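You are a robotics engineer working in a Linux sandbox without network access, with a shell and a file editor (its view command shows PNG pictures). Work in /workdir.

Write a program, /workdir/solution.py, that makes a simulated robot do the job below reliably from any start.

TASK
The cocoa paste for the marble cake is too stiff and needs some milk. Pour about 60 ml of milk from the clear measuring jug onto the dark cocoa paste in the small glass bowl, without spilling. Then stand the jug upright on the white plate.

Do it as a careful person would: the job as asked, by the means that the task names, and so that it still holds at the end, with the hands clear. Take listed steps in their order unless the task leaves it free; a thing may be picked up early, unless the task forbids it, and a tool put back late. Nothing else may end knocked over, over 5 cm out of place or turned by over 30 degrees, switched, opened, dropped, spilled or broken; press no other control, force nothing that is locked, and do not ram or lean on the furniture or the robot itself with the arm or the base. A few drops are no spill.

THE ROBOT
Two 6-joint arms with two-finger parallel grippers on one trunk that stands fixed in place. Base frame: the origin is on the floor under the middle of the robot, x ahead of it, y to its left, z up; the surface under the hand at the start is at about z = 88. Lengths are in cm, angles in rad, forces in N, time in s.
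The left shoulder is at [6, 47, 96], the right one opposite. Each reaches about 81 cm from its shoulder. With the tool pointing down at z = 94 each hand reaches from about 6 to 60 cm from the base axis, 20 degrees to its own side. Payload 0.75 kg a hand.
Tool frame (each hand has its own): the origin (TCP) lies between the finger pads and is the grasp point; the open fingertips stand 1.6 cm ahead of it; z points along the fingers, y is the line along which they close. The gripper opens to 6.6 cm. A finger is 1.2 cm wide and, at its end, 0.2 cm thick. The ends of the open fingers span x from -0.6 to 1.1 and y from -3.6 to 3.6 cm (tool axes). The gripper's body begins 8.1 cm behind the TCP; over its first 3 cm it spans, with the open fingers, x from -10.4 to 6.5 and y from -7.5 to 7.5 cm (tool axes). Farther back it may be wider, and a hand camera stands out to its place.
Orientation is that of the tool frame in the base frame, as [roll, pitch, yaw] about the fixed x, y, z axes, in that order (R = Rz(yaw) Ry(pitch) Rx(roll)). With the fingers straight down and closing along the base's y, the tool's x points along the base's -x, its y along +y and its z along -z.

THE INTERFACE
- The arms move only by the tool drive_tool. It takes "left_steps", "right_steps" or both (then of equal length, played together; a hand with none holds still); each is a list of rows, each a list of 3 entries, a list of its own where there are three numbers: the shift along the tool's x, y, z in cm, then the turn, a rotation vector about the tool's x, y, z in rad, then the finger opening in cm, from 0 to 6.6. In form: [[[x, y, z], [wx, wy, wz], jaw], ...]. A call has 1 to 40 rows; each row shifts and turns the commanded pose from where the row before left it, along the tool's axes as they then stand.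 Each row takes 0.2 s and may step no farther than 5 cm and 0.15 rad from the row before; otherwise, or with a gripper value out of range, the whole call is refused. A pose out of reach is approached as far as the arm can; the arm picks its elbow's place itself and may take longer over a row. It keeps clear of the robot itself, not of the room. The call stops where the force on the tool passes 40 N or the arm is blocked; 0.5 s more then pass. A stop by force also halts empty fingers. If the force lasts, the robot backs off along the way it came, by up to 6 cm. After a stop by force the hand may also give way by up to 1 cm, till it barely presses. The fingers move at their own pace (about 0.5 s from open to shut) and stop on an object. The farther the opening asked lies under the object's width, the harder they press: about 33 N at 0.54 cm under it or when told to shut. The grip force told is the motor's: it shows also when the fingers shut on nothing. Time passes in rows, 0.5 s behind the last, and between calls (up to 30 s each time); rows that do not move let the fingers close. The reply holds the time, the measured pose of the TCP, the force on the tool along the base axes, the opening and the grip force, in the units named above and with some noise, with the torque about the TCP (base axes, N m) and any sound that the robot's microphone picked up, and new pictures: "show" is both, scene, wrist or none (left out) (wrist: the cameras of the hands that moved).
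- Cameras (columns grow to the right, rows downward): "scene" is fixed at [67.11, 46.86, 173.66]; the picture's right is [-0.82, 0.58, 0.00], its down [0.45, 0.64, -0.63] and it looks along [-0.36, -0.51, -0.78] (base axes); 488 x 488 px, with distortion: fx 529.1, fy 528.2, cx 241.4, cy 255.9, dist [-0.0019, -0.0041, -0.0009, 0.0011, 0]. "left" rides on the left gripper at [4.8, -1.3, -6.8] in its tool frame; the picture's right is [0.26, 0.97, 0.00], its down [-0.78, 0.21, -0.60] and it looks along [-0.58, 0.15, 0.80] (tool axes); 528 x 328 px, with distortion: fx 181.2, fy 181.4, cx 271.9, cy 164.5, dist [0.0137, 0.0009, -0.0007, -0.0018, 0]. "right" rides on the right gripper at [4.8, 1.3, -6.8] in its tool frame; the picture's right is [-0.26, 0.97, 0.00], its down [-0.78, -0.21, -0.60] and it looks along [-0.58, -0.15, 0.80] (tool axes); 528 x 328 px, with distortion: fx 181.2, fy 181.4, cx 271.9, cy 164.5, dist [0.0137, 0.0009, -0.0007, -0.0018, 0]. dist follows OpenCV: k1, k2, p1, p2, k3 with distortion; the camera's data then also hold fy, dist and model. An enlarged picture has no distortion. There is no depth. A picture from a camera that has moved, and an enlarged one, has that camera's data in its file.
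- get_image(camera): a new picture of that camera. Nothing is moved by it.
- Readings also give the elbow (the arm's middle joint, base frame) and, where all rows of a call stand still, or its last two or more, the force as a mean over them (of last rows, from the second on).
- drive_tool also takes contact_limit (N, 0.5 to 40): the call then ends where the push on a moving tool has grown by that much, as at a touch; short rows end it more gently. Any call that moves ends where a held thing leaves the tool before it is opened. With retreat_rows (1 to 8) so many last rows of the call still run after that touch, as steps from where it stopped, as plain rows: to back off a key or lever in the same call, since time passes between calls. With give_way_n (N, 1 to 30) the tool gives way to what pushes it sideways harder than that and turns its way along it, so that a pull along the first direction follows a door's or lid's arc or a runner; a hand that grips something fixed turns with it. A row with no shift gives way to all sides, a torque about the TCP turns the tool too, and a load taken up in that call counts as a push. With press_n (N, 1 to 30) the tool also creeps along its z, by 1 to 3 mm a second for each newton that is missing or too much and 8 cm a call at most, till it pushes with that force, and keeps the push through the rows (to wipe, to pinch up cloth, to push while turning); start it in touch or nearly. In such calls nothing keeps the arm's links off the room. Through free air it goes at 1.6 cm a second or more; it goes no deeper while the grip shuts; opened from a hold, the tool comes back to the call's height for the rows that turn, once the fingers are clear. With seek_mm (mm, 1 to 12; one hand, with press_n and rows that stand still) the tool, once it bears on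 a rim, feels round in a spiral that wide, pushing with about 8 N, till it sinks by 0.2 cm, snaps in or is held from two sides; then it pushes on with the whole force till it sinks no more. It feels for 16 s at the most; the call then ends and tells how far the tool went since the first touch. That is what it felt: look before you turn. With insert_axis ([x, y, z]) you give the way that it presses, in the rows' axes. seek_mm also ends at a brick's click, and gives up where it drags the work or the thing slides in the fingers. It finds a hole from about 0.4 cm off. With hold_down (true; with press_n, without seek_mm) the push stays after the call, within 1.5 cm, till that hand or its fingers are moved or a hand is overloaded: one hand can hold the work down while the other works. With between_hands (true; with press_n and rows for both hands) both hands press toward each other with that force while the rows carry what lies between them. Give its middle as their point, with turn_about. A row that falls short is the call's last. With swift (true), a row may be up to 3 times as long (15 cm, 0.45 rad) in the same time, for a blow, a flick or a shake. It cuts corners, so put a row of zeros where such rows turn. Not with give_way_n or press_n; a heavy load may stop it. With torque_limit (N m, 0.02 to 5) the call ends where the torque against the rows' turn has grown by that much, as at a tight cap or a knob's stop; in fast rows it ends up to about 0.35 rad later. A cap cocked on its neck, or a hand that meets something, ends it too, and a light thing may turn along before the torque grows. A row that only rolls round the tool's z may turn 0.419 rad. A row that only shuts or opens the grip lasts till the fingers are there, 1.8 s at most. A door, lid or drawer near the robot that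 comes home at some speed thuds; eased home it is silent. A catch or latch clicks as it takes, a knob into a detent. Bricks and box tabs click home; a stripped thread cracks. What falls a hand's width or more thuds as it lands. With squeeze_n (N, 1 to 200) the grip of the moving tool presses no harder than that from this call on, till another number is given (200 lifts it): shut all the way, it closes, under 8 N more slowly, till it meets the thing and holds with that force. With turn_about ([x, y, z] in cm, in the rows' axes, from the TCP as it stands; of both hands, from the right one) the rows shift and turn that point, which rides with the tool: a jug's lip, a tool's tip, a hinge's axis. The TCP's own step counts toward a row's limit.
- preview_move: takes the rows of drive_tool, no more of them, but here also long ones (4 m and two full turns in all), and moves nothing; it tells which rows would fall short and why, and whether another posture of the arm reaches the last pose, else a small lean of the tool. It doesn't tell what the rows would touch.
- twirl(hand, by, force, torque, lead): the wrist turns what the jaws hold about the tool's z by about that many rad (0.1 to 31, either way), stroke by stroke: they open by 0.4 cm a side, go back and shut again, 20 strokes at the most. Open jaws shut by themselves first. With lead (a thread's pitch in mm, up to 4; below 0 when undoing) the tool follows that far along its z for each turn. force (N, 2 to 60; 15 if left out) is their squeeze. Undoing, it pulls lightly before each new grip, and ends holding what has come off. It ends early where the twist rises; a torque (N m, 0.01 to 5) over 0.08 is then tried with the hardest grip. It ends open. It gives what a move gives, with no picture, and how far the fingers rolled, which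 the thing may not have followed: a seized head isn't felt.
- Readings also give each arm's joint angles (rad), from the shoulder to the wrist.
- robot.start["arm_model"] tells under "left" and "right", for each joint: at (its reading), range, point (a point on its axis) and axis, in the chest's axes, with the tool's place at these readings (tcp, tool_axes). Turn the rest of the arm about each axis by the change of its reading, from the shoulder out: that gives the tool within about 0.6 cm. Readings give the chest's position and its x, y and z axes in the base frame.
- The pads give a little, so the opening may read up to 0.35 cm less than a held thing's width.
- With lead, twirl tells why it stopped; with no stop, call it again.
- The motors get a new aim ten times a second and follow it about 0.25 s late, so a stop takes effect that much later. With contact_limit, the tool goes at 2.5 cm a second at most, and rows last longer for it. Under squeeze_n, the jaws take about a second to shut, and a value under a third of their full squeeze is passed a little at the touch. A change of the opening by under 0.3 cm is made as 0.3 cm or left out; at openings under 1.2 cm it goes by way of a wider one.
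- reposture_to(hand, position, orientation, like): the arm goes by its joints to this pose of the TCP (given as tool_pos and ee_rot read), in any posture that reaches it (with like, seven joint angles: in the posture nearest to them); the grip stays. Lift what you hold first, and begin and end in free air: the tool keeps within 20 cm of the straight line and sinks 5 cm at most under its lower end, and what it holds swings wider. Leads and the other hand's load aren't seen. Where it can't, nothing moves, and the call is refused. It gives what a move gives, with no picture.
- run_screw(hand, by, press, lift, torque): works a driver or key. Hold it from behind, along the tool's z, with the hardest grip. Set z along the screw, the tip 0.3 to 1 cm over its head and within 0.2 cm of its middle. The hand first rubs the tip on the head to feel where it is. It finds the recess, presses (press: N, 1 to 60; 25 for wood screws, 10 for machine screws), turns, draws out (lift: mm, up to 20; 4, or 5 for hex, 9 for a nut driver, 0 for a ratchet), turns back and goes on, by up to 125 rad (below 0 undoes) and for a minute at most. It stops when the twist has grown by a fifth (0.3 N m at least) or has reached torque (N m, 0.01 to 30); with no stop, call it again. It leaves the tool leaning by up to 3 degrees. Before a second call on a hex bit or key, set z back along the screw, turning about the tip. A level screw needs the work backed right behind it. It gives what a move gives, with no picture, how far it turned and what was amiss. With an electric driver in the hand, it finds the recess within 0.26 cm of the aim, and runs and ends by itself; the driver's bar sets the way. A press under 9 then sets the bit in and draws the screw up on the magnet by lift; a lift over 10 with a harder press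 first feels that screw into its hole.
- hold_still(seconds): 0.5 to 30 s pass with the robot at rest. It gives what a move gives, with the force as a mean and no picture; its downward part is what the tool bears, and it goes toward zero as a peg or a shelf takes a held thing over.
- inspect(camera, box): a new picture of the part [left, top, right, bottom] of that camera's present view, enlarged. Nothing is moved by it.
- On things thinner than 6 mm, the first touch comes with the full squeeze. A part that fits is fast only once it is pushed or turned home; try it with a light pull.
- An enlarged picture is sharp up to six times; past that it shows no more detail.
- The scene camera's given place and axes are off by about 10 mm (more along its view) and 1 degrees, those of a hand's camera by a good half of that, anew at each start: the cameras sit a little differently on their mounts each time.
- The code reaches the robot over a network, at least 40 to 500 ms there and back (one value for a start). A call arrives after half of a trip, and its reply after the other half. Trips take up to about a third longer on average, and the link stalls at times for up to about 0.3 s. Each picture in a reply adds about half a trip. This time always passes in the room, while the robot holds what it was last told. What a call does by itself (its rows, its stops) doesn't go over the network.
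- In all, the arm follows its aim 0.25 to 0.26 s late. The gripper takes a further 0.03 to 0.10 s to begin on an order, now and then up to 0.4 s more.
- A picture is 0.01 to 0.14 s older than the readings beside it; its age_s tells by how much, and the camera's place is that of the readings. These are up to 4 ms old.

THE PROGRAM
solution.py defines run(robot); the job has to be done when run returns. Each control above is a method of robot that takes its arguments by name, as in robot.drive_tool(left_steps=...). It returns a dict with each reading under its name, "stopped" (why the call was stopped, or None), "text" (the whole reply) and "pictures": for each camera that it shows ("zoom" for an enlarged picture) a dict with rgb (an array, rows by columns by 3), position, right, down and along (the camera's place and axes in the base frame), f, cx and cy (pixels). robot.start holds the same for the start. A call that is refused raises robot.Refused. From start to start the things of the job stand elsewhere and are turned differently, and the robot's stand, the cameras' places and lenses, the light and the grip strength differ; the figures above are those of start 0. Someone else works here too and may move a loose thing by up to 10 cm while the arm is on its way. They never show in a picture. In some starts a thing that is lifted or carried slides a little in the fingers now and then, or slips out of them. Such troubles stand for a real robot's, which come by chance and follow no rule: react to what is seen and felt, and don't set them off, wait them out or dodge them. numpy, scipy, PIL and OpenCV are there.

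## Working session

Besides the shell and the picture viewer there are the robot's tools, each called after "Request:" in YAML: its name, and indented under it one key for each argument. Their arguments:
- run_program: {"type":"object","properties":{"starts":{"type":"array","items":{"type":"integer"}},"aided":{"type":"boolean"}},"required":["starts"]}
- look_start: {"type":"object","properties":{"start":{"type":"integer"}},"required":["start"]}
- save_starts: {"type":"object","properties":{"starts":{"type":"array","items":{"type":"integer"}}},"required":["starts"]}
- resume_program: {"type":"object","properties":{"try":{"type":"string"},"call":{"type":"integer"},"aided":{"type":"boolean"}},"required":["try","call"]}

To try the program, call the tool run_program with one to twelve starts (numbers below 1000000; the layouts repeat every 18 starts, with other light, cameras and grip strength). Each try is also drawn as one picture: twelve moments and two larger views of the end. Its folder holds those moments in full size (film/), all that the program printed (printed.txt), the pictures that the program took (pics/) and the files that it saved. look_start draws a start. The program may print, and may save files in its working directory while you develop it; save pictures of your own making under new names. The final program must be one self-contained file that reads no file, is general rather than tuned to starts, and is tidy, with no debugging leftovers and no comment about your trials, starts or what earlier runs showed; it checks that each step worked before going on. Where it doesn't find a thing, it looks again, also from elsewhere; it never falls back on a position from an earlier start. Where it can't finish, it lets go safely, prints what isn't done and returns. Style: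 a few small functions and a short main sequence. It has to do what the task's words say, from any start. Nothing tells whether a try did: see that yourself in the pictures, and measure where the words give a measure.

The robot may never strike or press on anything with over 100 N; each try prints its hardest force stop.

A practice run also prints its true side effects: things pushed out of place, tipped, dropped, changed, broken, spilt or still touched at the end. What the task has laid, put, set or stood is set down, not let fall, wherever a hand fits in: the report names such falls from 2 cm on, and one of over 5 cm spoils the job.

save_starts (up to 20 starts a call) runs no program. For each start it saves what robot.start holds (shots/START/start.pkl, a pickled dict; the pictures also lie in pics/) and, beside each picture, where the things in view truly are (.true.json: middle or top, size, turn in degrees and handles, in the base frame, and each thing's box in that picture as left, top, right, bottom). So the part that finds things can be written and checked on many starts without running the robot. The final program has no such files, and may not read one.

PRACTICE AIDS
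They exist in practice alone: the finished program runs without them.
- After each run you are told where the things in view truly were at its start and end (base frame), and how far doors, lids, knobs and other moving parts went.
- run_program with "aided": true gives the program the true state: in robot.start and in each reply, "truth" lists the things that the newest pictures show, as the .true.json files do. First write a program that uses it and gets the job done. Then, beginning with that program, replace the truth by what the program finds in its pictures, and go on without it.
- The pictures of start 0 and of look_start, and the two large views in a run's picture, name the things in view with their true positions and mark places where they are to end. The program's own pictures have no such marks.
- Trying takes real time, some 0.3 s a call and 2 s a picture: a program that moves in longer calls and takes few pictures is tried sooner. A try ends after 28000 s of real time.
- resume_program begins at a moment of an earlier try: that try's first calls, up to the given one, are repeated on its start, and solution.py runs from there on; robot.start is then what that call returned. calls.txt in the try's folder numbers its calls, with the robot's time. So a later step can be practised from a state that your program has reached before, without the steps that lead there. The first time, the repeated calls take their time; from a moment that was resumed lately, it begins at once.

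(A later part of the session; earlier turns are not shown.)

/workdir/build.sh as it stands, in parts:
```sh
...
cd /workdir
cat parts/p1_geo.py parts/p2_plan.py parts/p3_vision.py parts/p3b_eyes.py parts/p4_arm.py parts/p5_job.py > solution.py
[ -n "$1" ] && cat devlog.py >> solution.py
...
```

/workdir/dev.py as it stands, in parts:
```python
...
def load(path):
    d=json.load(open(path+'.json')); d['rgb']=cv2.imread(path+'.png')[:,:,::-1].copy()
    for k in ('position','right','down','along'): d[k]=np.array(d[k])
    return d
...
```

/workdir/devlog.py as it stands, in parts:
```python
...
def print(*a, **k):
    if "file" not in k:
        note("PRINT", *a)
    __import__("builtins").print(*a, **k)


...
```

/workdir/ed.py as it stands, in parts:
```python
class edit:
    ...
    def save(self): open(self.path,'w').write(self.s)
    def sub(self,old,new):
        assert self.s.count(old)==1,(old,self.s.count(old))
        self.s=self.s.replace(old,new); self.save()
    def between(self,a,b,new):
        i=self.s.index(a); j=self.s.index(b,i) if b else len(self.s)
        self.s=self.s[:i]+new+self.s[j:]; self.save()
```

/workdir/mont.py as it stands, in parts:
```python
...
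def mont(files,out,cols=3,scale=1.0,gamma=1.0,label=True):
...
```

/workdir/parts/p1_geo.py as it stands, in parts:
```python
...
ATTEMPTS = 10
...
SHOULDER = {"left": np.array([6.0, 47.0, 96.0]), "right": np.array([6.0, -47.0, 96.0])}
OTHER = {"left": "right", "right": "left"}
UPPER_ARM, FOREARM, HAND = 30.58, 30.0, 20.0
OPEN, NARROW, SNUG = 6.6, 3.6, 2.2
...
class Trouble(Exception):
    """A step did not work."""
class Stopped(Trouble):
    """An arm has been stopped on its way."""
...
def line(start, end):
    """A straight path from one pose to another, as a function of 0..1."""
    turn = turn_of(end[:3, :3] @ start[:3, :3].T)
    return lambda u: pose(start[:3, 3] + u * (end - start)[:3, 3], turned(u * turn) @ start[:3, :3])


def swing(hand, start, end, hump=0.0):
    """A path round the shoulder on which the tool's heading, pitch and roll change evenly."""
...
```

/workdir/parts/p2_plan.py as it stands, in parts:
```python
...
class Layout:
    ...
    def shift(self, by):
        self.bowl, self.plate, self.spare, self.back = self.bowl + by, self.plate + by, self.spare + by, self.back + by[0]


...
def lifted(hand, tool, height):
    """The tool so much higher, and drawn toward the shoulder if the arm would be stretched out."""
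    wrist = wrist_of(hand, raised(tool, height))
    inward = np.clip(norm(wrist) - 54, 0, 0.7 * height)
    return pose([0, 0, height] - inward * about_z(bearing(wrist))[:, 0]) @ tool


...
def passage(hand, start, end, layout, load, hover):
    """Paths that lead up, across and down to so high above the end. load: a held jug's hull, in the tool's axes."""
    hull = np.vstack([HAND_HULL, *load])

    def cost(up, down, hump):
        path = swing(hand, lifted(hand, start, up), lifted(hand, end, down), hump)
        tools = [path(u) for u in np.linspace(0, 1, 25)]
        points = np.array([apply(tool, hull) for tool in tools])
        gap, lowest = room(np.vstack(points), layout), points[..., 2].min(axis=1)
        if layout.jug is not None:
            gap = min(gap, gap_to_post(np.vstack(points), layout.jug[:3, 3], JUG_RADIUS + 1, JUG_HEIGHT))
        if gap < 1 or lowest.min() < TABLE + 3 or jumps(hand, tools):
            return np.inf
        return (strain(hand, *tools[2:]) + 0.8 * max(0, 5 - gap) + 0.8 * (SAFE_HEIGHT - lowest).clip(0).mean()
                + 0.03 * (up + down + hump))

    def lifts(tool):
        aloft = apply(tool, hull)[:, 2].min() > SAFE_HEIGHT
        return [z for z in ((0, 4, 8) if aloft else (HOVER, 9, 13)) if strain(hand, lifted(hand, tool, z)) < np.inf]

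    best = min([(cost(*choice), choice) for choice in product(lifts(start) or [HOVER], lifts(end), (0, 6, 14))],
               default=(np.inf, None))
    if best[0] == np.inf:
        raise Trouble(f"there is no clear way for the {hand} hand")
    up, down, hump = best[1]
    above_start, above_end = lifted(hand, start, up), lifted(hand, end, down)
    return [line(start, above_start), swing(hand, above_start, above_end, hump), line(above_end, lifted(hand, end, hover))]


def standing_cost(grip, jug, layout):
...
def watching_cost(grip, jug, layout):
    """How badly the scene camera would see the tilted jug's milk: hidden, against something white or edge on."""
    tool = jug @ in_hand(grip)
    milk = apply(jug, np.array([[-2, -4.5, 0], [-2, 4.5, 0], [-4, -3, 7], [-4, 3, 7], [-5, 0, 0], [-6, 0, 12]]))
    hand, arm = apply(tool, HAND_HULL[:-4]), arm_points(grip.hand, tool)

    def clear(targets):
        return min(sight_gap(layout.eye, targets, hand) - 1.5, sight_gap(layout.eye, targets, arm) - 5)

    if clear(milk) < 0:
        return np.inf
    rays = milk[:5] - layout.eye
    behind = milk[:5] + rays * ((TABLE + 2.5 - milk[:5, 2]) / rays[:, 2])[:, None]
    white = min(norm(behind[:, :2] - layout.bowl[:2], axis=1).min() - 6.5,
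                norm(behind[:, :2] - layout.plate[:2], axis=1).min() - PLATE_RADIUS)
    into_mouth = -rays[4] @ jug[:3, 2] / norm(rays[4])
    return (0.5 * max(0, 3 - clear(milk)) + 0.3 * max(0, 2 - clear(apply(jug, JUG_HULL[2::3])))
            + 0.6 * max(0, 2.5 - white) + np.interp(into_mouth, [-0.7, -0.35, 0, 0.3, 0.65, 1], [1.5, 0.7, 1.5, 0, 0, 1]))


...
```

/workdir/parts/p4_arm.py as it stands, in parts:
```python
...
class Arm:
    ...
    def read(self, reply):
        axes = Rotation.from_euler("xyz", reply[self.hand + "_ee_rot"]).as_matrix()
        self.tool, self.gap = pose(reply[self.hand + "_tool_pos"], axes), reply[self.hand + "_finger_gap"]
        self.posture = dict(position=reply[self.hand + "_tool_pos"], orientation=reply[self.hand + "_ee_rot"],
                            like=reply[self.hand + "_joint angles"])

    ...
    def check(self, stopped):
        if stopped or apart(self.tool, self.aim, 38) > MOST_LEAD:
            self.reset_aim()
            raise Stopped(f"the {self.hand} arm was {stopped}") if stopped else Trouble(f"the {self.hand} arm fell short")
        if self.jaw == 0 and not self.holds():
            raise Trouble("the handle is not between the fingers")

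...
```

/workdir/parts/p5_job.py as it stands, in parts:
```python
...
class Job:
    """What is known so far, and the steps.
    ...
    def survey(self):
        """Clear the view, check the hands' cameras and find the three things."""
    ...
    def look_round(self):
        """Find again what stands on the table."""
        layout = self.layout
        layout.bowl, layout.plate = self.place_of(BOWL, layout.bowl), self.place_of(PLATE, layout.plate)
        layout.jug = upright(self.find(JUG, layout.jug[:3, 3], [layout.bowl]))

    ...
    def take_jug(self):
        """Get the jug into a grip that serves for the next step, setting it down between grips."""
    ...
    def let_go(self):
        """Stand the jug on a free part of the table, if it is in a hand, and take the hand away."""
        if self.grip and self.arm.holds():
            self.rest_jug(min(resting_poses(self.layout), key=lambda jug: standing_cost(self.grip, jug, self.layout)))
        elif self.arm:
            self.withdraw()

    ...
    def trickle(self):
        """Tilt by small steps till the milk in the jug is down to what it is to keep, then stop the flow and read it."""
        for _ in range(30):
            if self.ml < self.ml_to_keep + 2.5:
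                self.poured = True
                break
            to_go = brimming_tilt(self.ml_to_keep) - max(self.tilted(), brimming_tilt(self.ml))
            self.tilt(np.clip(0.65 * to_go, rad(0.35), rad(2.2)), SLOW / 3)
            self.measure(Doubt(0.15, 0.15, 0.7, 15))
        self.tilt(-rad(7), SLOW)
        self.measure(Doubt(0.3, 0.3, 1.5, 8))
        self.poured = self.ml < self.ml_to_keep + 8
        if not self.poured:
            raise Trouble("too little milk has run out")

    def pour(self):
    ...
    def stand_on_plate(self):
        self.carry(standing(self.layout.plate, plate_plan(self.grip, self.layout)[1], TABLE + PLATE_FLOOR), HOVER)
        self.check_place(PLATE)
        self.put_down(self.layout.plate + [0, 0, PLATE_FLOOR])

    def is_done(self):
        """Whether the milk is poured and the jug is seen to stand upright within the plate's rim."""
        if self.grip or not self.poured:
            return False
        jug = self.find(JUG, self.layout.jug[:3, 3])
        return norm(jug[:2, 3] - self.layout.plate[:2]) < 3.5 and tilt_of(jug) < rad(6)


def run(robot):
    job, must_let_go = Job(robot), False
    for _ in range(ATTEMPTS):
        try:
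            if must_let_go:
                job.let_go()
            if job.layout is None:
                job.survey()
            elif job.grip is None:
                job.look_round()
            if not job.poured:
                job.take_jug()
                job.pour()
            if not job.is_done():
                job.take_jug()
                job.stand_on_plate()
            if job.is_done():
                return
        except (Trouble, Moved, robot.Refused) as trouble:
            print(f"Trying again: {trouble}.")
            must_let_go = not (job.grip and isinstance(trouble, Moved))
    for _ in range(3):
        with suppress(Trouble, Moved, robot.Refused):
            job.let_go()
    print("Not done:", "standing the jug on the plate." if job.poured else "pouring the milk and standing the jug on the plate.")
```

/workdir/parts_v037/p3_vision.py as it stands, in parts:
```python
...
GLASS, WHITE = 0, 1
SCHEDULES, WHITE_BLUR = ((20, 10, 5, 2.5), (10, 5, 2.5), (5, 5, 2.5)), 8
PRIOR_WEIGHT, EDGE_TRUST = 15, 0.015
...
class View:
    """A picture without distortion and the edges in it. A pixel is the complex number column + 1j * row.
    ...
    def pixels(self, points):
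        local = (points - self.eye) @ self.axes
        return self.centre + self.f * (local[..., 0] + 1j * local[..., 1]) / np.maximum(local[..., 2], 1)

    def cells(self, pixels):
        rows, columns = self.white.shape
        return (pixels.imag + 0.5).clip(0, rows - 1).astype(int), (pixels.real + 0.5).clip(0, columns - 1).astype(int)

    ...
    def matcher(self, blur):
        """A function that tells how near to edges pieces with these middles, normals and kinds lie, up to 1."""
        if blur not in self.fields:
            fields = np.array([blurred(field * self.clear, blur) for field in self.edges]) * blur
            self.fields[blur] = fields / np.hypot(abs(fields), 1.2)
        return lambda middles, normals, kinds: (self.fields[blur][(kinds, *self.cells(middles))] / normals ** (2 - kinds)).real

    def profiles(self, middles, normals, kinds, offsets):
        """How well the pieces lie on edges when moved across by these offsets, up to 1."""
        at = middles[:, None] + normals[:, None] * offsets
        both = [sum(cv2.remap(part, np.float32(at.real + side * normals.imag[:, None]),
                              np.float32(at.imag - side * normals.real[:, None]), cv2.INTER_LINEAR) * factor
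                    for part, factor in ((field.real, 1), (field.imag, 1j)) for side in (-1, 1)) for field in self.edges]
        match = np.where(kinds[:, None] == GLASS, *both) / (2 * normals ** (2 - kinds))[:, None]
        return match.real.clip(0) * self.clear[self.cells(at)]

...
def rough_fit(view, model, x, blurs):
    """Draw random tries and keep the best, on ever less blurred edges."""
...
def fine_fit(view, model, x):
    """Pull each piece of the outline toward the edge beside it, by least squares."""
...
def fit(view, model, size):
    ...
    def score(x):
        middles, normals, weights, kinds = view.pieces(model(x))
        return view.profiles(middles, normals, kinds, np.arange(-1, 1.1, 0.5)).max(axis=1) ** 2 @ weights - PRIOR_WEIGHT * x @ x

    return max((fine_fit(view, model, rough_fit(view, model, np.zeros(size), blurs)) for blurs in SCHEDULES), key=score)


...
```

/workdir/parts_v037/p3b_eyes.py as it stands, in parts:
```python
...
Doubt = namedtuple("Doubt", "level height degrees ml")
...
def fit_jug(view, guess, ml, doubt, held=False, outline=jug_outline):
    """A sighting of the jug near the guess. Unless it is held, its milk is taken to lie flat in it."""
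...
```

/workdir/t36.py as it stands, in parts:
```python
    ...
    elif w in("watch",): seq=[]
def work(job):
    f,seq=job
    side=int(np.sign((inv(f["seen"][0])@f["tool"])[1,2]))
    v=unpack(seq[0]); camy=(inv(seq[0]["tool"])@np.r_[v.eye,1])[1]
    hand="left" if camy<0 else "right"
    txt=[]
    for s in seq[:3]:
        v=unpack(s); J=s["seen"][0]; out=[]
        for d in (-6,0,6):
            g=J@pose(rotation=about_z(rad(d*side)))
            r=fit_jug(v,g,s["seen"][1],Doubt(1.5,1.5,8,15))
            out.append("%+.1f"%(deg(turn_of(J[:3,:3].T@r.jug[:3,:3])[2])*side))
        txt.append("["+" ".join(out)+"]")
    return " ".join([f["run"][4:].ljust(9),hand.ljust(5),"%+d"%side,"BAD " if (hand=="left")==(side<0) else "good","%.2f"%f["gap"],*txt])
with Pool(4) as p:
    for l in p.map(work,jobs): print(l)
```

```bash
cd /workdir && cp -r parts parts_v042 && cat > e28.py <<'EOF'
from ed import edit
g=edit('parts/p1_geo.py')
g.sub('OTHER = {"left": "right", "right": "left"}\n','')
p=edit('parts/p2_plan.py')
p.sub('''        self.bowl, self.plate, self.spare, self.back = self.bowl + by, self.plate + by, self.spare + by, self.back + by[0]
''','''        self.bowl, self.plate = self.bowl + by, self.plate + by
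        self.spare, self.back = self.spare + by, self.back + by[0]
''')
p.sub('''    return [line(start, above_start), swing(hand, above_start, above_end, hump), line(above_end, lifted(hand, end, hover))]
''','''    return [line(start, above_start), swing(hand, above_start, above_end, hump),
            line(above_end, lifted(hand, end, hover))]
''')
p.sub('''    into_mouth = -rays[4] @ jug[:3, 2] / norm(rays[4])
''','''    into_mouth = -rays[4] @ jug[:3, 2] / norm(rays[4])
    edge_on = np.interp(into_mouth, [-0.7, -0.35, 0, 0.3, 0.65, 1], [1.5, 0.7, 1.5, 0, 0, 1])
''')
p.sub('''            + 0.6 * max(0, 2.5 - white) + np.interp(into_mouth, [-0.7, -0.35, 0, 0.3, 0.65, 1], [1.5, 0.7, 1.5, 0, 0, 1]))
''','''            + 0.6 * max(0, 2.5 - white) + edge_on)
''')
p.s=p.s.rstrip('\n')+'\n'; p.save()
v=edit('parts/p3_vision.py')
v.s='\n\n'+v.s.lstrip('\n'); v.save()
v.sub('''        return lambda middles, normals, kinds: (self.fields[blur][(kinds, *self.cells(middles))] / normals ** (2 - kinds)).real
''','''        field = self.fields[blur]
        return lambda middles, normals, kinds: (field[(kinds, *self.cells(middles))] / normals ** (2 - kinds)).real
''')
v.between('''        at = middles[:, None] + normals[:, None] * offsets
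''','''        return match.real.clip(0)''','''        def sample(field, pixels):
            columns, rows = np.float32(pixels.real), np.float32(pixels.imag)
            real, imaginary = (cv2.remap(part, columns, rows, cv2.INTER_LINEAR) for part in (field.real, field.imag))
            return real + 1j * imaginary

        at, along = middles[:, None] + normals[:, None] * offsets, 1j * normals[:, None]
        both = [sample(field, at - along) + sample(field, at + along) for field in self.edges]
        match = np.where(kinds[:, None] == GLASS, *both) / (2 * normals ** (2 - kinds))[:, None]
''')
v.sub('''        return view.profiles(middles, normals, kinds, np.arange(-1, 1.1, 0.5)).max(axis=1) ** 2 @ weights - PRIOR_WEIGHT * x @ x

    return max((fine_fit(view, model, rough_fit(view, model, np.zeros(size), blurs)) for blurs in SCHEDULES), key=score)
''','''        found = view.profiles(middles, normals, kinds, np.arange(-1, 1.1, 0.5)).max(axis=1)
        return found ** 2 @ weights - PRIOR_WEIGHT * x @ x

    return max((fine_fit(view, model, rough_fit(view, model, np.zeros(size), blurs)) for blurs in SCHEDULES), key=score)
''')
a=edit('parts/p4_arm.py')
a.sub('''            raise Stopped(f"the {self.hand} arm was {stopped}") if stopped else Trouble(f"the {self.hand} arm fell short")
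''','''            if stopped:
                raise Stopped(f"the {self.hand} arm was {stopped}")
            raise Trouble(f"the {self.hand} arm fell short")
''')
j=edit('parts/p5_job.py')
j.sub('''"""Tilt by small steps till the milk in the jug is down to what it is to keep, then stop the flow and read it."""''',
      '''"""Tilt by small steps till the jug is down to what it is to keep, then stop the flow and read it again."""''')
j.between('def run(robot):',None,'''def work(job):
    """Do what is still to do. Tells whether the job is then seen to be done."""
    if job.layout is None:
        job.survey()
    elif job.grip is None:
        job.look_round()
    if not job.poured:
        job.take_jug()
        job.pour()
    if job.is_done():
        return True
    job.take_jug()
    job.stand_on_plate()
    return job.is_done()


def run(robot):
    job, must_let_go = Job(robot), False
    setbacks = (Trouble, Moved, robot.Refused, ValueError)
    for _ in range(ATTEMPTS):
        try:
            if must_let_go:
                job.let_go()
            if work(job):
                return
        except setbacks as setback:
            print(f"Trying again: {setback}.")
            must_let_go = not (job.grip and isinstance(setback, Moved))
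    for _ in range(3):
        with suppress(*setbacks):
            job.let_go()
    print("Not done:", "" if job.poured else "pouring the milk, and", "standing the jug on the plate.")
''')
EOF
python3 e28.py && ./build.sh && awk 'length>120{print FNR": "length}' solution.py; python3 -m pyflakes solution.py 2>&1 | head; grep -n "^# ----" -B3 solution.py | head -60
```

```text
1178 solution.py
python3.13: No module named pyflakes
46-    """A thing is no longer where it was, so the way has to be planned anew."""
47-
48-
49:# ---------------------------------------------------------------- poses and kinematics
--
173-    return path
174-
175-
176:# ---------------------------------------------------------------- planning
--
393-        return following and self.change[grip, following][1]
394-
395-
396:# ---------------------------------------------------------------- fitting outlines to pictures
--
521-    return max((fine_fit(view, model, rough_fit(view, model, np.zeros(size), blurs)) for blurs in SCHEDULES), key=score)
522-
523-
524:# ---------------------------------------------------------------- the things' outlines
--
605-    return [(apply(tool, finger * [1, -1, 1]), WHITE), (apply(tool, finger[::-1]), WHITE)]
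606-
607-
608:# ---------------------------------------------------------------- finding the things
--
748-        return best
749-
750-
751:# ---------------------------------------------------------------- moving an arm
--
822-            self.reset_aim()
823-
824-
825:# ---------------------------------------------------------------- the job
```

```bash
cd /workdir && python3 - <<'EOF'
from ed import edit
j=edit('parts/p5_job.py')
j.sub('''    print("Not done:", "" if job.poured else "pouring the milk, and", "standing the jug on the plate.")
''','''    print(f"Not done: {'' if job.poured else 'pouring the milk, and '}standing the jug on the plate.")
''')
EOF
./build.sh && cat parts_v042/p1_geo.py parts_v042/p2_plan.py parts_v042/p3_vision.py parts_v042/p3b_eyes.py parts_v042/p4_arm.py parts_v042/p5_job.py > old042.py && python3 - <<'EOF'
import ast,re,collections,glob,pickle,cv2,numpy as np
src=open('solution.py').read()
tree=ast.parse(src)
names=set()
for n in ast.walk(tree):
    if isinstance(n,(ast.FunctionDef,ast.ClassDef)): names.add(n.name)
for n in tree.body:
    if isinstance(n,ast.Assign):
        for t in n.targets:
            for m in ast.walk(t):
                if isinstance(m,ast.Name): names.add(m.id)
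print([n for n in names if len(re.findall(r'\b'+n+r'\b',src))<2])
import solution as S, old042 as O
f=sorted(glob.glob('runs/041*/fits.pkl'))+sorted(glob.glob('runs/041*/*/fits.pkl'))
print(f[:2])
fits=pickle.load(open(f[0],'rb'))
for r in fits[:40:6]:
    if 'ml' not in r: continue
    p=dict(r['pic']); p['rgb']=cv2.imdecode(p['png'],1)
    out=[]
    for M in (S,O):
        M.RANDOM=np.random.default_rng(0)
        v=M.View(p); s=M.fit_jug(v,r['guess'],r['ml'],M.Doubt(*r['doubt']),r['held'])
        out.append((s.jug[:3,3].round(3),round(s.ml,2),round(s.glass,3)))
    print(out)
EOF
timeout 500 python3 tplan.py 0 3 | tail -8
```

```text
1178 solution.py
[]
['runs/041_start133/fits.pkl', 'runs/041_start31/fits.pkl']
[(array([33.259, 13.531, 88.383]), np.float64(110.81), np.float64(0.578)), (array([33.259, 13.531, 88.383]), np.float64(110.81), np.float64(0.578))]
[(array([ 34.195, -18.187, 105.052]), np.float64(113.64), np.float64(0.859)), (array([ 34.195, -18.187, 105.052]), np.float64(113.64), np.float64(0.859))]
[(array([ 28.814, -19.125, 103.086]), np.float64(110.04), np.float64(0.823)), (array([ 28.814, -19.125, 103.086]), np.float64(110.04), np.float64(0.823))]
[(array([ 26.929, -19.872, 102.634]), np.float64(56.05), np.float64(0.826)), (array([ 26.929, -19.872, 102.634]), np.float64(56.05), np.float64(0.826))]
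[(array([40.519, 12.813, 92.106]), np.float64(41.87), np.float64(0.826)), (array([40.519, 12.813, 92.106]), np.float64(41.87), np.float64(0.826))]
[(array([40.678, 13.096, 88.01 ]), np.float64(39.07), np.float64(0.732)), (array([40.678, 13.096, 88.01 ]), np.float64(39.07), np.float64(0.732))]
0 3  l-1(0.6) >[34,-0,110](0.2) r-1(0.2) POUR(0.6 y160 d45 w0.6) >[38,9,-180](0.0) l+1(0.0) PLATE(0.8 y-150) 1.4s
1 3  l-1(0.0) >[34,3,110](0.1) r-1(0.4) POUR(1.3 y-160 d43 w0.6) >[34,3,140](0.0) l+1(0.3) PLATE(1.1 y-150) 1.0s
2 1  r-1(0.0) POUR(2.0 y-180 d50 w1.4) PLATE(2.5 y150) 1.6s
```

Request:
run_program:
  starts: [1008,1009,1010,1011,1012,1013,1014,1015,1016,1017,1018,1019]

```text
start 1008: the program ran to its end; ended at 458 s after 252 calls; force stops 0; side effects: none; picture: runs/043_start1008/film.png
truly, at the start (base frame, cm): measuring jug middle [39.1, 23.6, 95.2], turned 83.0 degrees; small glass bowl middle [46.6, -14.2, 92.5], turned -17.0 degrees; side plate middle [64.0, 16.0, 89.0], turned -90.0 degrees; oven glove middle [35.7, -76.9, 89.4], turned -86.0 degrees; whisk middle [53.5, 36.0, 90.7], turned -87.0 degrees; pastry brush middle [63.0, -44.5, 88.6], turned -2.0 degrees
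truly, at the end (base frame, cm): measuring jug middle [62.7, 15.4, 95.9], turned -147.0 degrees; small glass bowl middle [46.6, -14.2, 92.5], turned -17.0 degrees; side plate middle [64.0, 16.0, 89.0], turned -90.0 degrees; oven glove middle [35.7, -76.9, 89.4], turned -86.0 degrees; kitchen scale tare button middle [41.6, 74.2, 89.9], slid to -0.0 (shut 0.0, open 0.2); kitchen scale middle [50.0, 80.0, 88.9], turned -88.0 degrees
truly, parts that move: kitchen scale tare button slides from 0 (shut) to 2 (open) mm: -0 at the start, -0 to -0 on the way, -0 at the end; top tool cabinet drawer slides from 0 (shut) to 475 (open) mm: 0 at the start, 0 to 0 on the way, 0 at the end; baking cupboard drawer slides from 0 (shut) to 475 (open) mm: 0 at the start, 0 to 0 on the way, 0 at the end
Poured 60 ml.

start 1009: the program ran to its end; ended at 358 s after 202 calls; force stops 0; side effects: none; picture: runs/043_start1009/film.png
truly, at the start (base frame, cm): measuring jug middle [39.9, 2.5, 95.2], turned 78.0 degrees; small glass bowl middle [35.6, -20.4, 92.5], turned -79.0 degrees; side plate middle [64.0, 6.0, 89.0], turned -90.0 degrees; kitchen scale tare button middle [41.6, 64.2, 89.9], slid to -0.0 (shut 0.0, open 0.2); whisk middle [53.5, 26.0, 90.7], turned -87.0 degrees; kitchen scale middle [50.0, 70.0, 88.9], turned -88.0 degrees
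truly, at the end (base frame, cm): measuring jug middle [62.9, 5.1, 95.9], turned -153.0 degrees; small glass bowl middle [35.6, -20.4, 92.5], turned -79.0 degrees; side plate middle [64.0, 6.0, 89.0], turned -90.0 degrees; kitchen scale tare button middle [41.6, 64.2, 89.9], slid to -0.0 (shut 0.0, open 0.2); kitchen scale middle [50.0, 70.0, 88.9], turned -88.0 degrees
truly, parts that move: kitchen scale tare button slides from 0 (shut) to 2 (open) mm: -0 at the start, -0 to -0 on the way, -0 at the end; baking cupboard drawer slides from 0 (shut) to 475 (open) mm: 0 at the start, 0 to 0 on the way, 0 at the end; top tool cabinet drawer slides from 0 (shut) to 475 (open) mm: 0 at the start, 0 to 0 on the way, 0 at the end
Poured 62 ml.

start 1010: the program ran to its end; ended at 193 s after 101 calls; force stops 0; side effects: none; picture: runs/043_start1010/film.png
truly, at the start (base frame, cm): measuring jug middle [36.5, -5.5, 95.2], turned -176.0 degrees; small glass bowl middle [51.4, -30.8, 92.5], turned -74.0 degrees; side plate middle [64.0, 1.0, 89.0], turned -90.0 degrees; kitchen scale tare button middle [41.6, 59.2, 89.9], slid to -0.0 (shut 0.0, open 0.2); kitchen scale middle [50.0, 65.0, 88.9], turned -88.0 degrees; whisk middle [53.5, 21.0, 90.7], turned -87.0 degrees
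truly, at the end (base frame, cm): measuring jug middle [62.7, 1.8, 95.9], turned 150.0 degrees; small glass bowl middle [51.4, -30.8, 92.5], turned -74.0 degrees; side plate middle [64.0, 1.0, 89.0], turned -90.0 degrees; kitchen scale tare button middle [41.6, 59.2, 89.9], slid to -0.0 (shut 0.0, open 0.2); kitchen scale middle [50.0, 65.0, 88.9], turned -88.0 degrees
truly, parts that move: kitchen scale tare button slides from 0 (shut) to 2 (open) mm: -0 at the start, -0 to -0 on the way, -0 at the end; baking cupboard drawer slides from 0 (shut) to 475 (open) mm: 0 at the start, 0 to 0 on the way, 0 at the end
Poured 60 ml.

start 1011: the program ran to its end; ended at 335 s after 156 calls; force stops 0; side effects: none; picture: runs/043_start1011/film.png
truly, at the start (base frame, cm): measuring jug middle [36.0, -6.7, 95.2], turned -3.0 degrees; small glass bowl middle [49.5, -28.8, 92.5], turned -111.0 degrees; side plate middle [64.0, 1.0, 89.0], turned -90.0 degrees; kitchen scale tare button middle [41.6, 59.2, 89.9], slid to -0.0 (shut 0.0, open 0.2); kitchen scale middle [50.0, 65.0, 88.9], turned -88.0 degrees; whisk middle [53.5, 21.0, 90.7], turned -87.0 degrees
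truly, at the end (base frame, cm): measuring jug middle [62.4, 1.5, 95.9], turned 163.0 degrees; small glass bowl middle [49.5, -28.8, 92.5], turned -111.0 degrees; side plate middle [64.0, 1.0, 89.0], turned -90.0 degrees; oven glove middle [35.6, -91.9, 89.4], turned -86.0 degrees; kitchen scale tare button middle [41.6, 59.2, 89.9], slid to -0.0 (shut 0.0, open 0.2)
truly, parts that move: kitchen scale tare button slides from 0 (shut) to 2 (open) mm: -0 at the start, -0 to -0 on the way, -0 at the end; baking cupboard drawer slides from 0 (shut) to 475 (open) mm: 0 at the start, 0 to 0 on the way, 0 at the end
Poured 58 ml.

start 1012: the program ran to its end; ended at 343 s after 193 calls; force stops 0; side effects: none; picture: runs/043_start1012/film.png
truly, at the start (base frame, cm): measuring jug middle [36.0, 18.0, 95.2], turned 84.0 degrees; small glass bowl middle [38.8, -5.3, 92.5], turned -178.0 degrees; side plate middle [64.0, 6.0, 89.0], turned -90.0 degrees; whisk middle [53.5, 26.0, 90.7], turned -87.0 degrees; loaf tin middle [65.5, -44.5, 91.5], turned 2.0 degrees; pastry brush middle [63.0, -54.5, 88.6], turned -2.0 degrees
truly, at the end (base frame, cm): measuring jug middle [62.8, 5.9, 95.9], turned -153.0 degrees; small glass bowl middle [38.8, -5.3, 92.5], turned -178.0 degrees; side plate middle [64.0, 6.0, 89.0], turned -90.0 degrees; oven glove middle [35.7, -86.9, 89.4], turned -86.0 degrees; kitchen scale tare button middle [41.6, 64.2, 89.9], slid to -0.0 (shut 0.0, open 0.2); kitchen scale middle [50.0, 70.0, 88.9], turned -88.0 degrees
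truly, parts that move: kitchen scale tare button slides from 0 (shut) to 2 (open) mm: -0 at the start, -0 to -0 on the way, -0 at the end; top tool cabinet drawer slides from 0 (shut) to 475 (open) mm: 0 at the start, 0 to 0 on the way, 0 at the end; baking cupboard drawer slides from 0 (shut) to 475 (open) mm: 0 at the start, 0 to 0 on the way, 0 at the end; oven door turns from 0 (shut) to 88 (open) degrees: -0 at the start, -0 to -0 on the way, -0 at the end; oven temperature dial turns from 0 (shut) to 270 (open) degrees: 0 at the start, 0 to 0 on the way, 0 at the end
Poured 63 ml.

start 1013: the program ran to its end; ended at 282 s after 144 calls; force stops 0; side effects: none; picture: runs/043_start1013/film.png
truly, at the start (base frame, cm): measuring jug middle [37.3, 11.7, 95.2], turned -173.0 degrees; small glass bowl middle [44.0, -9.8, 92.5], turned -45.0 degrees; side plate middle [69.0, 11.0, 89.0], turned -90.0 degrees
truly, at the end (base frame, cm): measuring jug middle [67.9, 10.6, 95.9], turned -150.0 degrees; small glass bowl middle [44.0, -9.8, 92.5], turned -45.0 degrees; side plate middle [69.0, 11.0, 89.0], turned -90.0 degrees; kitchen scale middle [55.0, 75.0, 88.9], turned -88.0 degrees
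truly, parts that move: baking cupboard drawer slides from 0 (shut) to 475 (open) mm: 0 at the start, 0 to 0 on the way, 0 at the end
Poured 57 ml.

start 1014: the program ran to its end; ended at 286 s after 140 calls; force stops 0; side effects: none; picture: runs/043_start1014/film.png
truly, at the start (base frame, cm): measuring jug middle [37.2, 6.9, 95.2], turned -75.0 degrees; small glass bowl middle [38.1, -19.5, 92.5], turned 71.0 degrees; side plate middle [64.0, 6.0, 89.0], turned -90.0 degrees; whisk middle [53.5, 26.0, 90.7], turned -87.0 degrees
truly, at the end (base frame, cm): measuring jug middle [62.7, 5.5, 95.9], turned -148.0 degrees; small glass bowl middle [38.1, -19.5, 92.5], turned 71.0 degrees; side plate middle [64.0, 6.0, 89.0], turned -90.0 degrees; oven glove middle [35.6, -86.9, 89.4], turned -86.0 degrees; kitchen scale tare button middle [41.6, 64.2, 89.9], slid to -0.0 (shut 0.0, open 0.2); kitchen scale middle [50.0, 70.0, 88.9], turned -88.0 degrees
truly, parts that move: kitchen scale tare button slides from 0 (shut) to 2 (open) mm: -0 at the start, -0 to -0 on the way, -0 at the end; baking cupboard drawer slides from 0 (shut) to 475 (open) mm: 0 at the start, 0 to 0 on the way, 0 at the end
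Poured 61 ml.

start 1015: the program ran to its end; ended at 278 s after 137 calls; force stops 0; side effects: none; picture: runs/043_start1015/film.png
truly, at the start (base frame, cm): measuring jug middle [31.4, 13.4, 95.2], turned -176.0 degrees; small glass bowl middle [43.4, -16.3, 92.5], turned -173.0 degrees; side plate middle [64.0, 6.0, 89.0], turned -90.0 degrees; whisk middle [53.5, 26.0, 90.7], turned -87.0 degrees
truly, at the end (base frame, cm): measuring jug middle [63.0, 4.5, 95.9], turned -155.0 degrees; small glass bowl middle [43.4, -16.3, 92.5], turned -173.0 degrees; side plate middle [64.0, 6.0, 89.0], turned -90.0 degrees; oven glove middle [35.7, -86.9, 89.4], turned -86.0 degrees; kitchen scale tare button middle [41.6, 64.2, 89.9], slid to -0.0 (shut 0.0, open 0.2); kitchen scale middle [50.0, 70.0, 88.9], turned -88.0 degrees
truly, parts that move: kitchen scale tare button slides from 0 (shut) to 2 (open) mm: -0 at the start, -0 to -0 on the way, -0 at the end; baking cupboard drawer slides from 0 (shut) to 475 (open) mm: 0 at the start, 0 to 0 on the way, 0 at the end
Poured 59 ml.

start 1016: the program ran to its end; ended at 286 s after 138 calls; force stops 1, the hardest at 42 N; side effects: none; picture: runs/043_start1016/film.png
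truly, at the start (base frame, cm): measuring jug middle [38.6, 16.0, 95.2], turned 110.0 degrees; small glass bowl middle [34.4, -10.6, 92.5], turned 127.0 degrees; side plate middle [64.0, 11.0, 89.0], turned -90.0 degrees; whisk middle [53.5, 31.0, 90.7], turned -87.0 degrees; pastry brush middle [63.0, -49.5, 88.6], turned -2.0 degrees; oven glove middle [35.7, -81.9, 89.4], turned -86.0 degrees; loaf tin middle [65.5, -39.5, 91.5], turned 2.0 degrees
truly, at the end (base frame, cm): measuring jug middle [62.9, 10.2, 95.9], turned -154.0 degrees; small glass bowl middle [34.4, -10.6, 92.5], turned 127.0 degrees; side plate middle [64.0, 11.0, 89.0], turned -90.0 degrees; kitchen scale tare button middle [41.6, 69.2, 89.9], slid to -0.0 (shut 0.0, open 0.2); kitchen scale middle [50.0, 75.0, 88.9], turned -88.0 degrees
truly, parts that move: kitchen scale tare button slides from 0 (shut) to 2 (open) mm: -0 at the start, -0 to -0 on the way, -0 at the end; baking cupboard drawer slides from 0 (shut) to 475 (open) mm: 0 at the start, 0 to 0 on the way, 0 at the end; top tool cabinet drawer slides from 0 (shut) to 475 (open) mm: 0 at the start, 0 to 0 on the way, 0 at the end
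Poured 59 ml.

start 1017: the program ran to its end; ended at 471 s after 250 calls; force stops 0; side effects: none; picture: runs/043_start1017/film.png
truly, at the start (base frame, cm): measuring jug middle [44.3, 11.1, 95.2], turned 93.0 degrees; small glass bowl middle [42.7, -14.7, 92.5], turned -102.0 degrees; side plate middle [64.0, 16.0, 89.0], turned -90.0 degrees; oven glove middle [35.7, -76.9, 89.4], turned -86.0 degrees; pastry brush middle [63.0, -44.5, 88.6], turned -2.0 degrees
truly, at the end (base frame, cm): measuring jug middle [63.0, 15.3, 95.9], turned -154.0 degrees; small glass bowl middle [42.7, -14.7, 92.5], turned -102.0 degrees; side plate middle [64.0, 16.0, 89.0], turned -90.0 degrees; kitchen scale tare button middle [41.6, 74.2, 89.9], slid to -0.0 (shut 0.0, open 0.2); kitchen scale middle [50.0, 80.0, 88.9], turned -88.0 degrees
truly, parts that move: kitchen scale tare button slides from 0 (shut) to 2 (open) mm: -0 at the start, -0 to -0 on the way, -0 at the end; baking cupboard drawer slides from 0 (shut) to 475 (open) mm: 0 at the start, 0 to 0 on the way, 0 at the end; top tool cabinet drawer slides from 0 (shut) to 475 (open) mm: 0 at the start, 0 to 0 on the way, 0 at the end
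Poured 63 ml.

start 1018: the program ran to its end; ended at 280 s after 159 calls; force stops 0; side effects: none; picture: runs/043_start1018/film.png
truly, at the start (base frame, cm): measuring jug middle [33.7, 11.8, 95.2], turned -97.0 degrees; small glass bowl middle [32.7, -21.1, 92.5], turned -81.0 degrees; side plate middle [64.0, 6.0, 89.0], turned -90.0 degrees; whisk middle [53.5, 26.0, 90.7], turned -87.0 degrees
truly, at the end (base frame, cm): measuring jug middle [63.0, 5.3, 95.9], turned -150.0 degrees; small glass bowl middle [32.7, -21.1, 92.5], turned -81.0 degrees; side plate middle [64.0, 6.0, 89.0], turned -90.0 degrees; kitchen scale tare button middle [41.6, 64.2, 89.9], slid to -0.0 (shut 0.0, open 0.2); kitchen scale middle [50.0, 70.0, 88.9], turned -88.0 degrees
truly, parts that move: kitchen scale tare button slides from 0 (shut) to 2 (open) mm: -0 at the start, -0 to -0 on the way, -0 at the end; baking cupboard drawer slides from 0 (shut) to 475 (open) mm: 0 at the start, 0 to 0 on the way, 0 at the end; oven door turns from 0 (shut) to 88 (open) degrees: -0 at the start, -0 to -0 on the way, -0 at the end
Trying again: the jug has slid in the fingers.
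Poured 58 ml.

start 1019: the program ran to its end; ended at 192 s after 111 calls; force stops 0; side effects: none; picture: runs/043_start1019/film.png
truly, at the start (base frame, cm): measuring jug middle [40.3, 14.3, 95.2], turned -98.0 degrees; small glass bowl middle [40.2, -6.8, 92.5], turned -172.0 degrees; side plate middle [64.0, 11.0, 89.0], turned -90.0 degrees; oven glove middle [35.7, -81.9, 89.4], turned -86.0 degrees; pastry brush middle [63.0, -49.5, 88.6], turned -2.0 degrees; loaf tin middle [65.5, -39.5, 91.5], turned 2.0 degrees; whisk middle [53.5, 31.0, 90.7], turned -87.0 degrees
truly, at the end (base frame, cm): measuring jug middle [62.3, 10.1, 95.9], turned -150.0 degrees; small glass bowl middle [40.2, -6.8, 92.5], turned -172.0 degrees; side plate middle [64.0, 11.0, 89.0], turned -90.0 degrees; kitchen scale tare button middle [41.6, 69.2, 89.9], slid to -0.0 (shut 0.0, open 0.2); kitchen scale middle [50.0, 75.0, 88.9], turned -88.0 degrees
truly, parts that move: kitchen scale tare button slides from 0 (shut) to 2 (open) mm: -0 at the start, -0 to -0 on the way, -0 at the end; baking cupboard drawer slides from 0 (shut) to 475 (open) mm: 0 at the start, 0 to 0 on the way, 0 at the end
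Poured 61 ml.
```

```bash
cd /workdir && ls runs/043_start1016 runs/043_start1016/film && ls runs/043_start1016/pics | wc -l && cat runs/043_start1016/printed.txt && cut -c1-220 runs/043_start1016/calls.txt | grep -n -i "stop\|force" | head; cut -c1-160 runs/043_start1016/calls.txt | sed -n 1,140p
```

```text
runs/043_start1016:
calls.txt
film
film.png
pics
printed.txt
solution.py

runs/043_start1016/film:
00_0s.png
01_23s.png
02_47s.png
03_63s.png
04_80s.png
05_98s.png
06_122s.png
07_144s.png
08_172s.png
09_205s.png
10_242s.png
11_286s.png
106
Poured 59 ml.
1 2.0 s drive_tool
2 9.2 s drive_tool
3 9.6 s inspect
4 12.2 s drive_tool
5 17.2 s drive_tool
6 17.6 s inspect
7 18.5 s inspect
8 19.1 s inspect
9 20.1 s inspect
10 20.9 s inspect
11 22.6 s inspect
12 23.2 s inspect
13 25.9 s drive_tool
14 33.7 s drive_tool
15 35.1 s drive_tool
16 35.5 s inspect
17 36.6 s inspect
18 39.6 s drive_tool
19 40.0 s inspect
20 41.7 s inspect
21 46.6 s drive_tool
22 47.0 s inspect
23 49.3 s drive_tool
24 50.7 s drive_tool
25 52.2 s drive_tool
26 53.6 s drive_tool
27 55.0 s drive_tool
28 57.1 s drive_tool
29 57.5 s inspect
30 59.2 s inspect
31 63.1 s drive_tool
32 67.0 s drive_tool
33 69.2 s drive_tool
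34 69.6 s inspect
35 73.0 s drive_tool
36 74.5 s drive_tool
37 74.8 s inspect
38 77.2 s drive_tool
39 78.6 s drive_tool
40 80.0 s drive_tool
41 81.8 s drive_tool
42 83.3 s drive_tool
43 84.9 s drive_tool
44 86.0 s reposture_to
45 86.3 s inspect
46 89.0 s drive_tool
47 90.1 s reposture_to
48 92.5 s drive_tool
49 96.4 s drive_tool
50 98.3 s drive_tool
51 107.1 s drive_tool
52 107.5 s inspect
53 108.4 s inspect
54 109.3 s inspect
55 112.9 s drive_tool
56 121.8 s drive_tool
57 123.3 s drive_tool
58 123.6 s inspect
59 124.5 s inspect
60 127.3 s drive_tool
61 127.7 s inspect
62 129.3 s inspect
63 133.7 s drive_tool
64 134.1 s inspect
65 136.3 s drive_tool
66 137.6 s drive_tool
67 138.0 s inspect
68 140.0 s drive_tool
69 141.5 s drive_tool
70 142.9 s drive_tool
71 144.4 s drive_tool
72 145.7 s drive_tool
73 147.1 s drive_tool
74 149.2 s drive_tool
75 149.5 s inspect
76 150.9 s inspect
77 154.7 s drive_tool
78 162.1 s drive_tool
79 162.5 s inspect
80 163.3 s inspect
81 168.6 s drive_tool
82 170.7 s drive_tool
83 171.1 s inspect
84 172.2 s inspect
85 176.3 s drive_tool
86 178.3 s drive_tool
87 178.7 s inspect
88 179.9 s inspect
89 182.3 s drive_tool
90 184.3 s drive_tool
91 184.7 s inspect
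92 186.9 s drive_tool
93 189.0 s drive_tool
94 189.3 s inspect
95 191.6 s drive_tool
96 193.7 s drive_tool
97 194.1 s inspect
98 197.4 s drive_tool
99 199.5 s drive_tool
100 199.8 s inspect
101 202.8 s drive_tool
102 204.8 s drive_tool
103 205.2 s inspect
104 208.1 s drive_tool
105 210.1 s drive_tool
106 210.4 s inspect
107 213.9 s drive_tool
108 216.0 s drive_tool
109 216.3 s inspect
110 218.8 s drive_tool
111 220.9 s drive_tool
112 221.2 s inspect
113 223.6 s drive_tool
114 225.7 s drive_tool
115 226.0 s inspect
116 228.9 s drive_tool
117 231.0 s drive_tool
118 231.4 s inspect
119 234.5 s drive_tool
120 237.2 s drive_tool
121 241.6 s drive_tool
122 242.3 s inspect
123 249.5 s drive_tool
124 251.8 s drive_tool
125 252.2 s inspect
126 253.1 s inspect
127 258.3 s drive_tool
128 258.7 s inspect
129 261.0 s drive_tool
130 262.9 s drive_tool
131 264.2 s drive_tool
132 266.3 s drive_tool
133 267.3 s reposture_to
134 269.7 s drive_tool
135 275.4 s drive_tool
136 277.1 s drive_tool
137 285.2 s drive_tool
138 285.5 s inspect
```

View /workdir/runs/043_start1016/film.png

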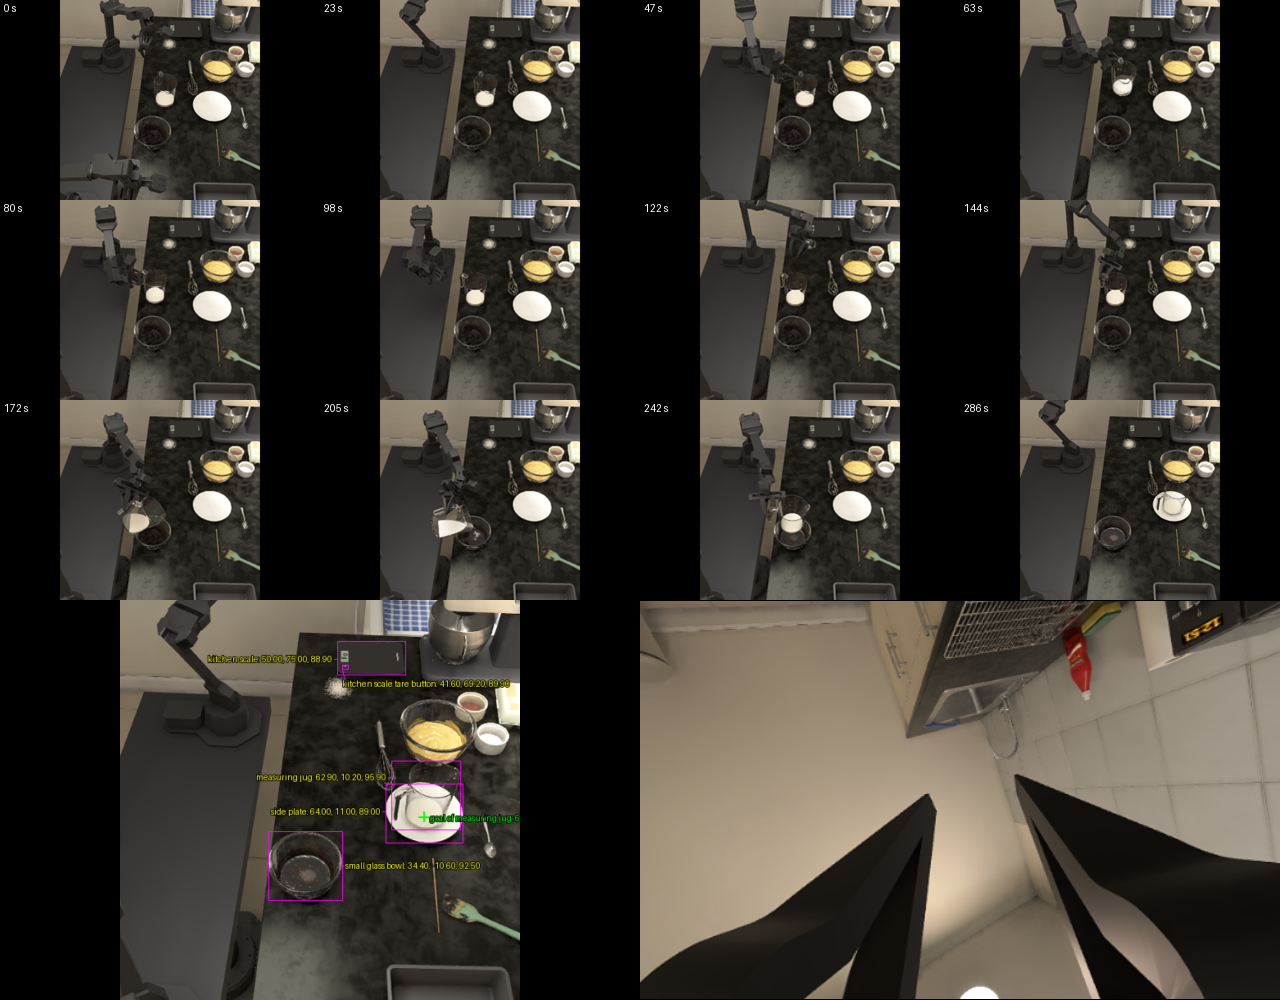

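```bash
cd /workdir && ls runs/043_start1016/pics | grep png | head -40; cat mont.py
```

```text
000_left.png
000_right.png
000_scene.png
004_zoom.png
008_zoom.png
009_zoom.png
010_zoom.png
011_zoom.png
012_zoom.png
013_zoom.png
015_zoom.png
020_zoom.png
021_zoom.png
024_zoom.png
025_zoom.png
028_zoom.png
036_zoom.png
038_zoom.png
044_zoom.png
048_zoom.png
058_zoom.png
068_zoom.png
069_zoom.png
070_zoom.png
076_zoom.png
077_zoom.png
079_zoom.png
080_zoom.png
083_zoom.png
087_zoom.png
096_zoom.png
097_zoom.png
101_zoom.png
102_zoom.png
106_zoom.png
107_zoom.png
111_zoom.png
112_zoom.png
116_zoom.png
119_zoom.png
import sys,cv2,numpy as np
def mont(files,out,cols=3,scale=1.0,gamma=1.0,label=True):
    ims=[]
    for f in files:
        im=cv2.imread(f) if isinstance(f,str) else f
        if gamma!=1: im=(255*(im/255.)**gamma).astype(np.uint8)
        if scale!=1: im=cv2.resize(im,None,fx=scale,fy=scale,interpolation=cv2.INTER_AREA if scale<1 else cv2.INTER_CUBIC)
        if label and isinstance(f,str): cv2.putText(im,f.split('/')[-1][:-4],(3,14),0,0.45,(0,255,255),1)
        ims.append(im)
    h=max(i.shape[0] for i in ims); w=max(i.shape[1] for i in ims)
    rows=(len(ims)+cols-1)//cols
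    M=np.zeros((rows*h,cols*w,3),np.uint8)
    for k,im in enumerate(ims):
        M[k//cols*h:k//cols*h+im.shape[0],k%cols*w:k%cols*w+im.shape[1]]=im
    cv2.imwrite(out,M)
if __name__=='__main__':
    mont(sys.argv[4:],'m.png',int(sys.argv[1]),float(sys.argv[2]),float(sys.argv[3]))
```

```bash
cd /workdir && p=runs/043_start1016/pics; python3 mont.py 3 0.7 0.7 $p/044_zoom.png $p/048_zoom.png $p/058_zoom.png runs/043_start1016/film/04_80s.png runs/043_start1016/film/05_98s.png $p/070_zoom.png
```

```text
(no output)
```

View /workdir/m.png

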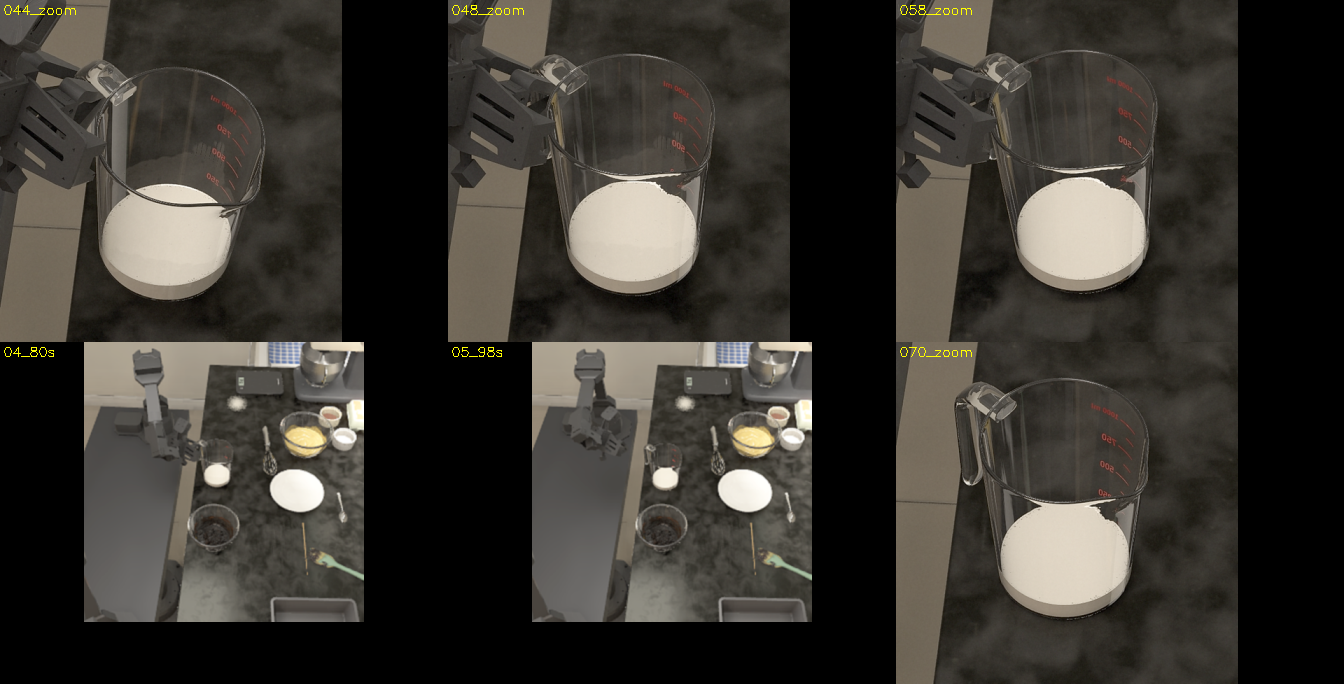

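```bash
cd /workdir && cat > ends.py <<'EOF'
import sys,glob,cv2
from mont import mont
ims=[]
for d in sorted(glob.glob('runs/'+sys.argv[1])):
    f=sorted(glob.glob(d+'/film/*.png'))[-1]
    im=cv2.imread(f); im=cv2.resize(im,(440,440),interpolation=cv2.INTER_AREA)
    cv2.putText(im,d.split('start')[-1],(3,20),0,0.7,(0,255,255),2); ims.append(im)
mont(ims,'m.png',4,1.0,0.8)
EOF
python3 ends.py '043*'; grep -h "SHIFT" runs/*/dev.txt | wc -l; grep "SHIFT" runs/*/dev.txt | cut -c1-170 | tail -40
```

```text
2
runs/024_start38/dev.txt: 386.8 SHIFT measuring jug [33.7 -2.  95.2] [ 42.   -3.  106.8] after drive_tool
runs/024_start38/dev.txt: 390.5 SHIFT measuring jug [ 42.   -3.  106.8] [47.4 -6.9 93.1] after drive_tool
```

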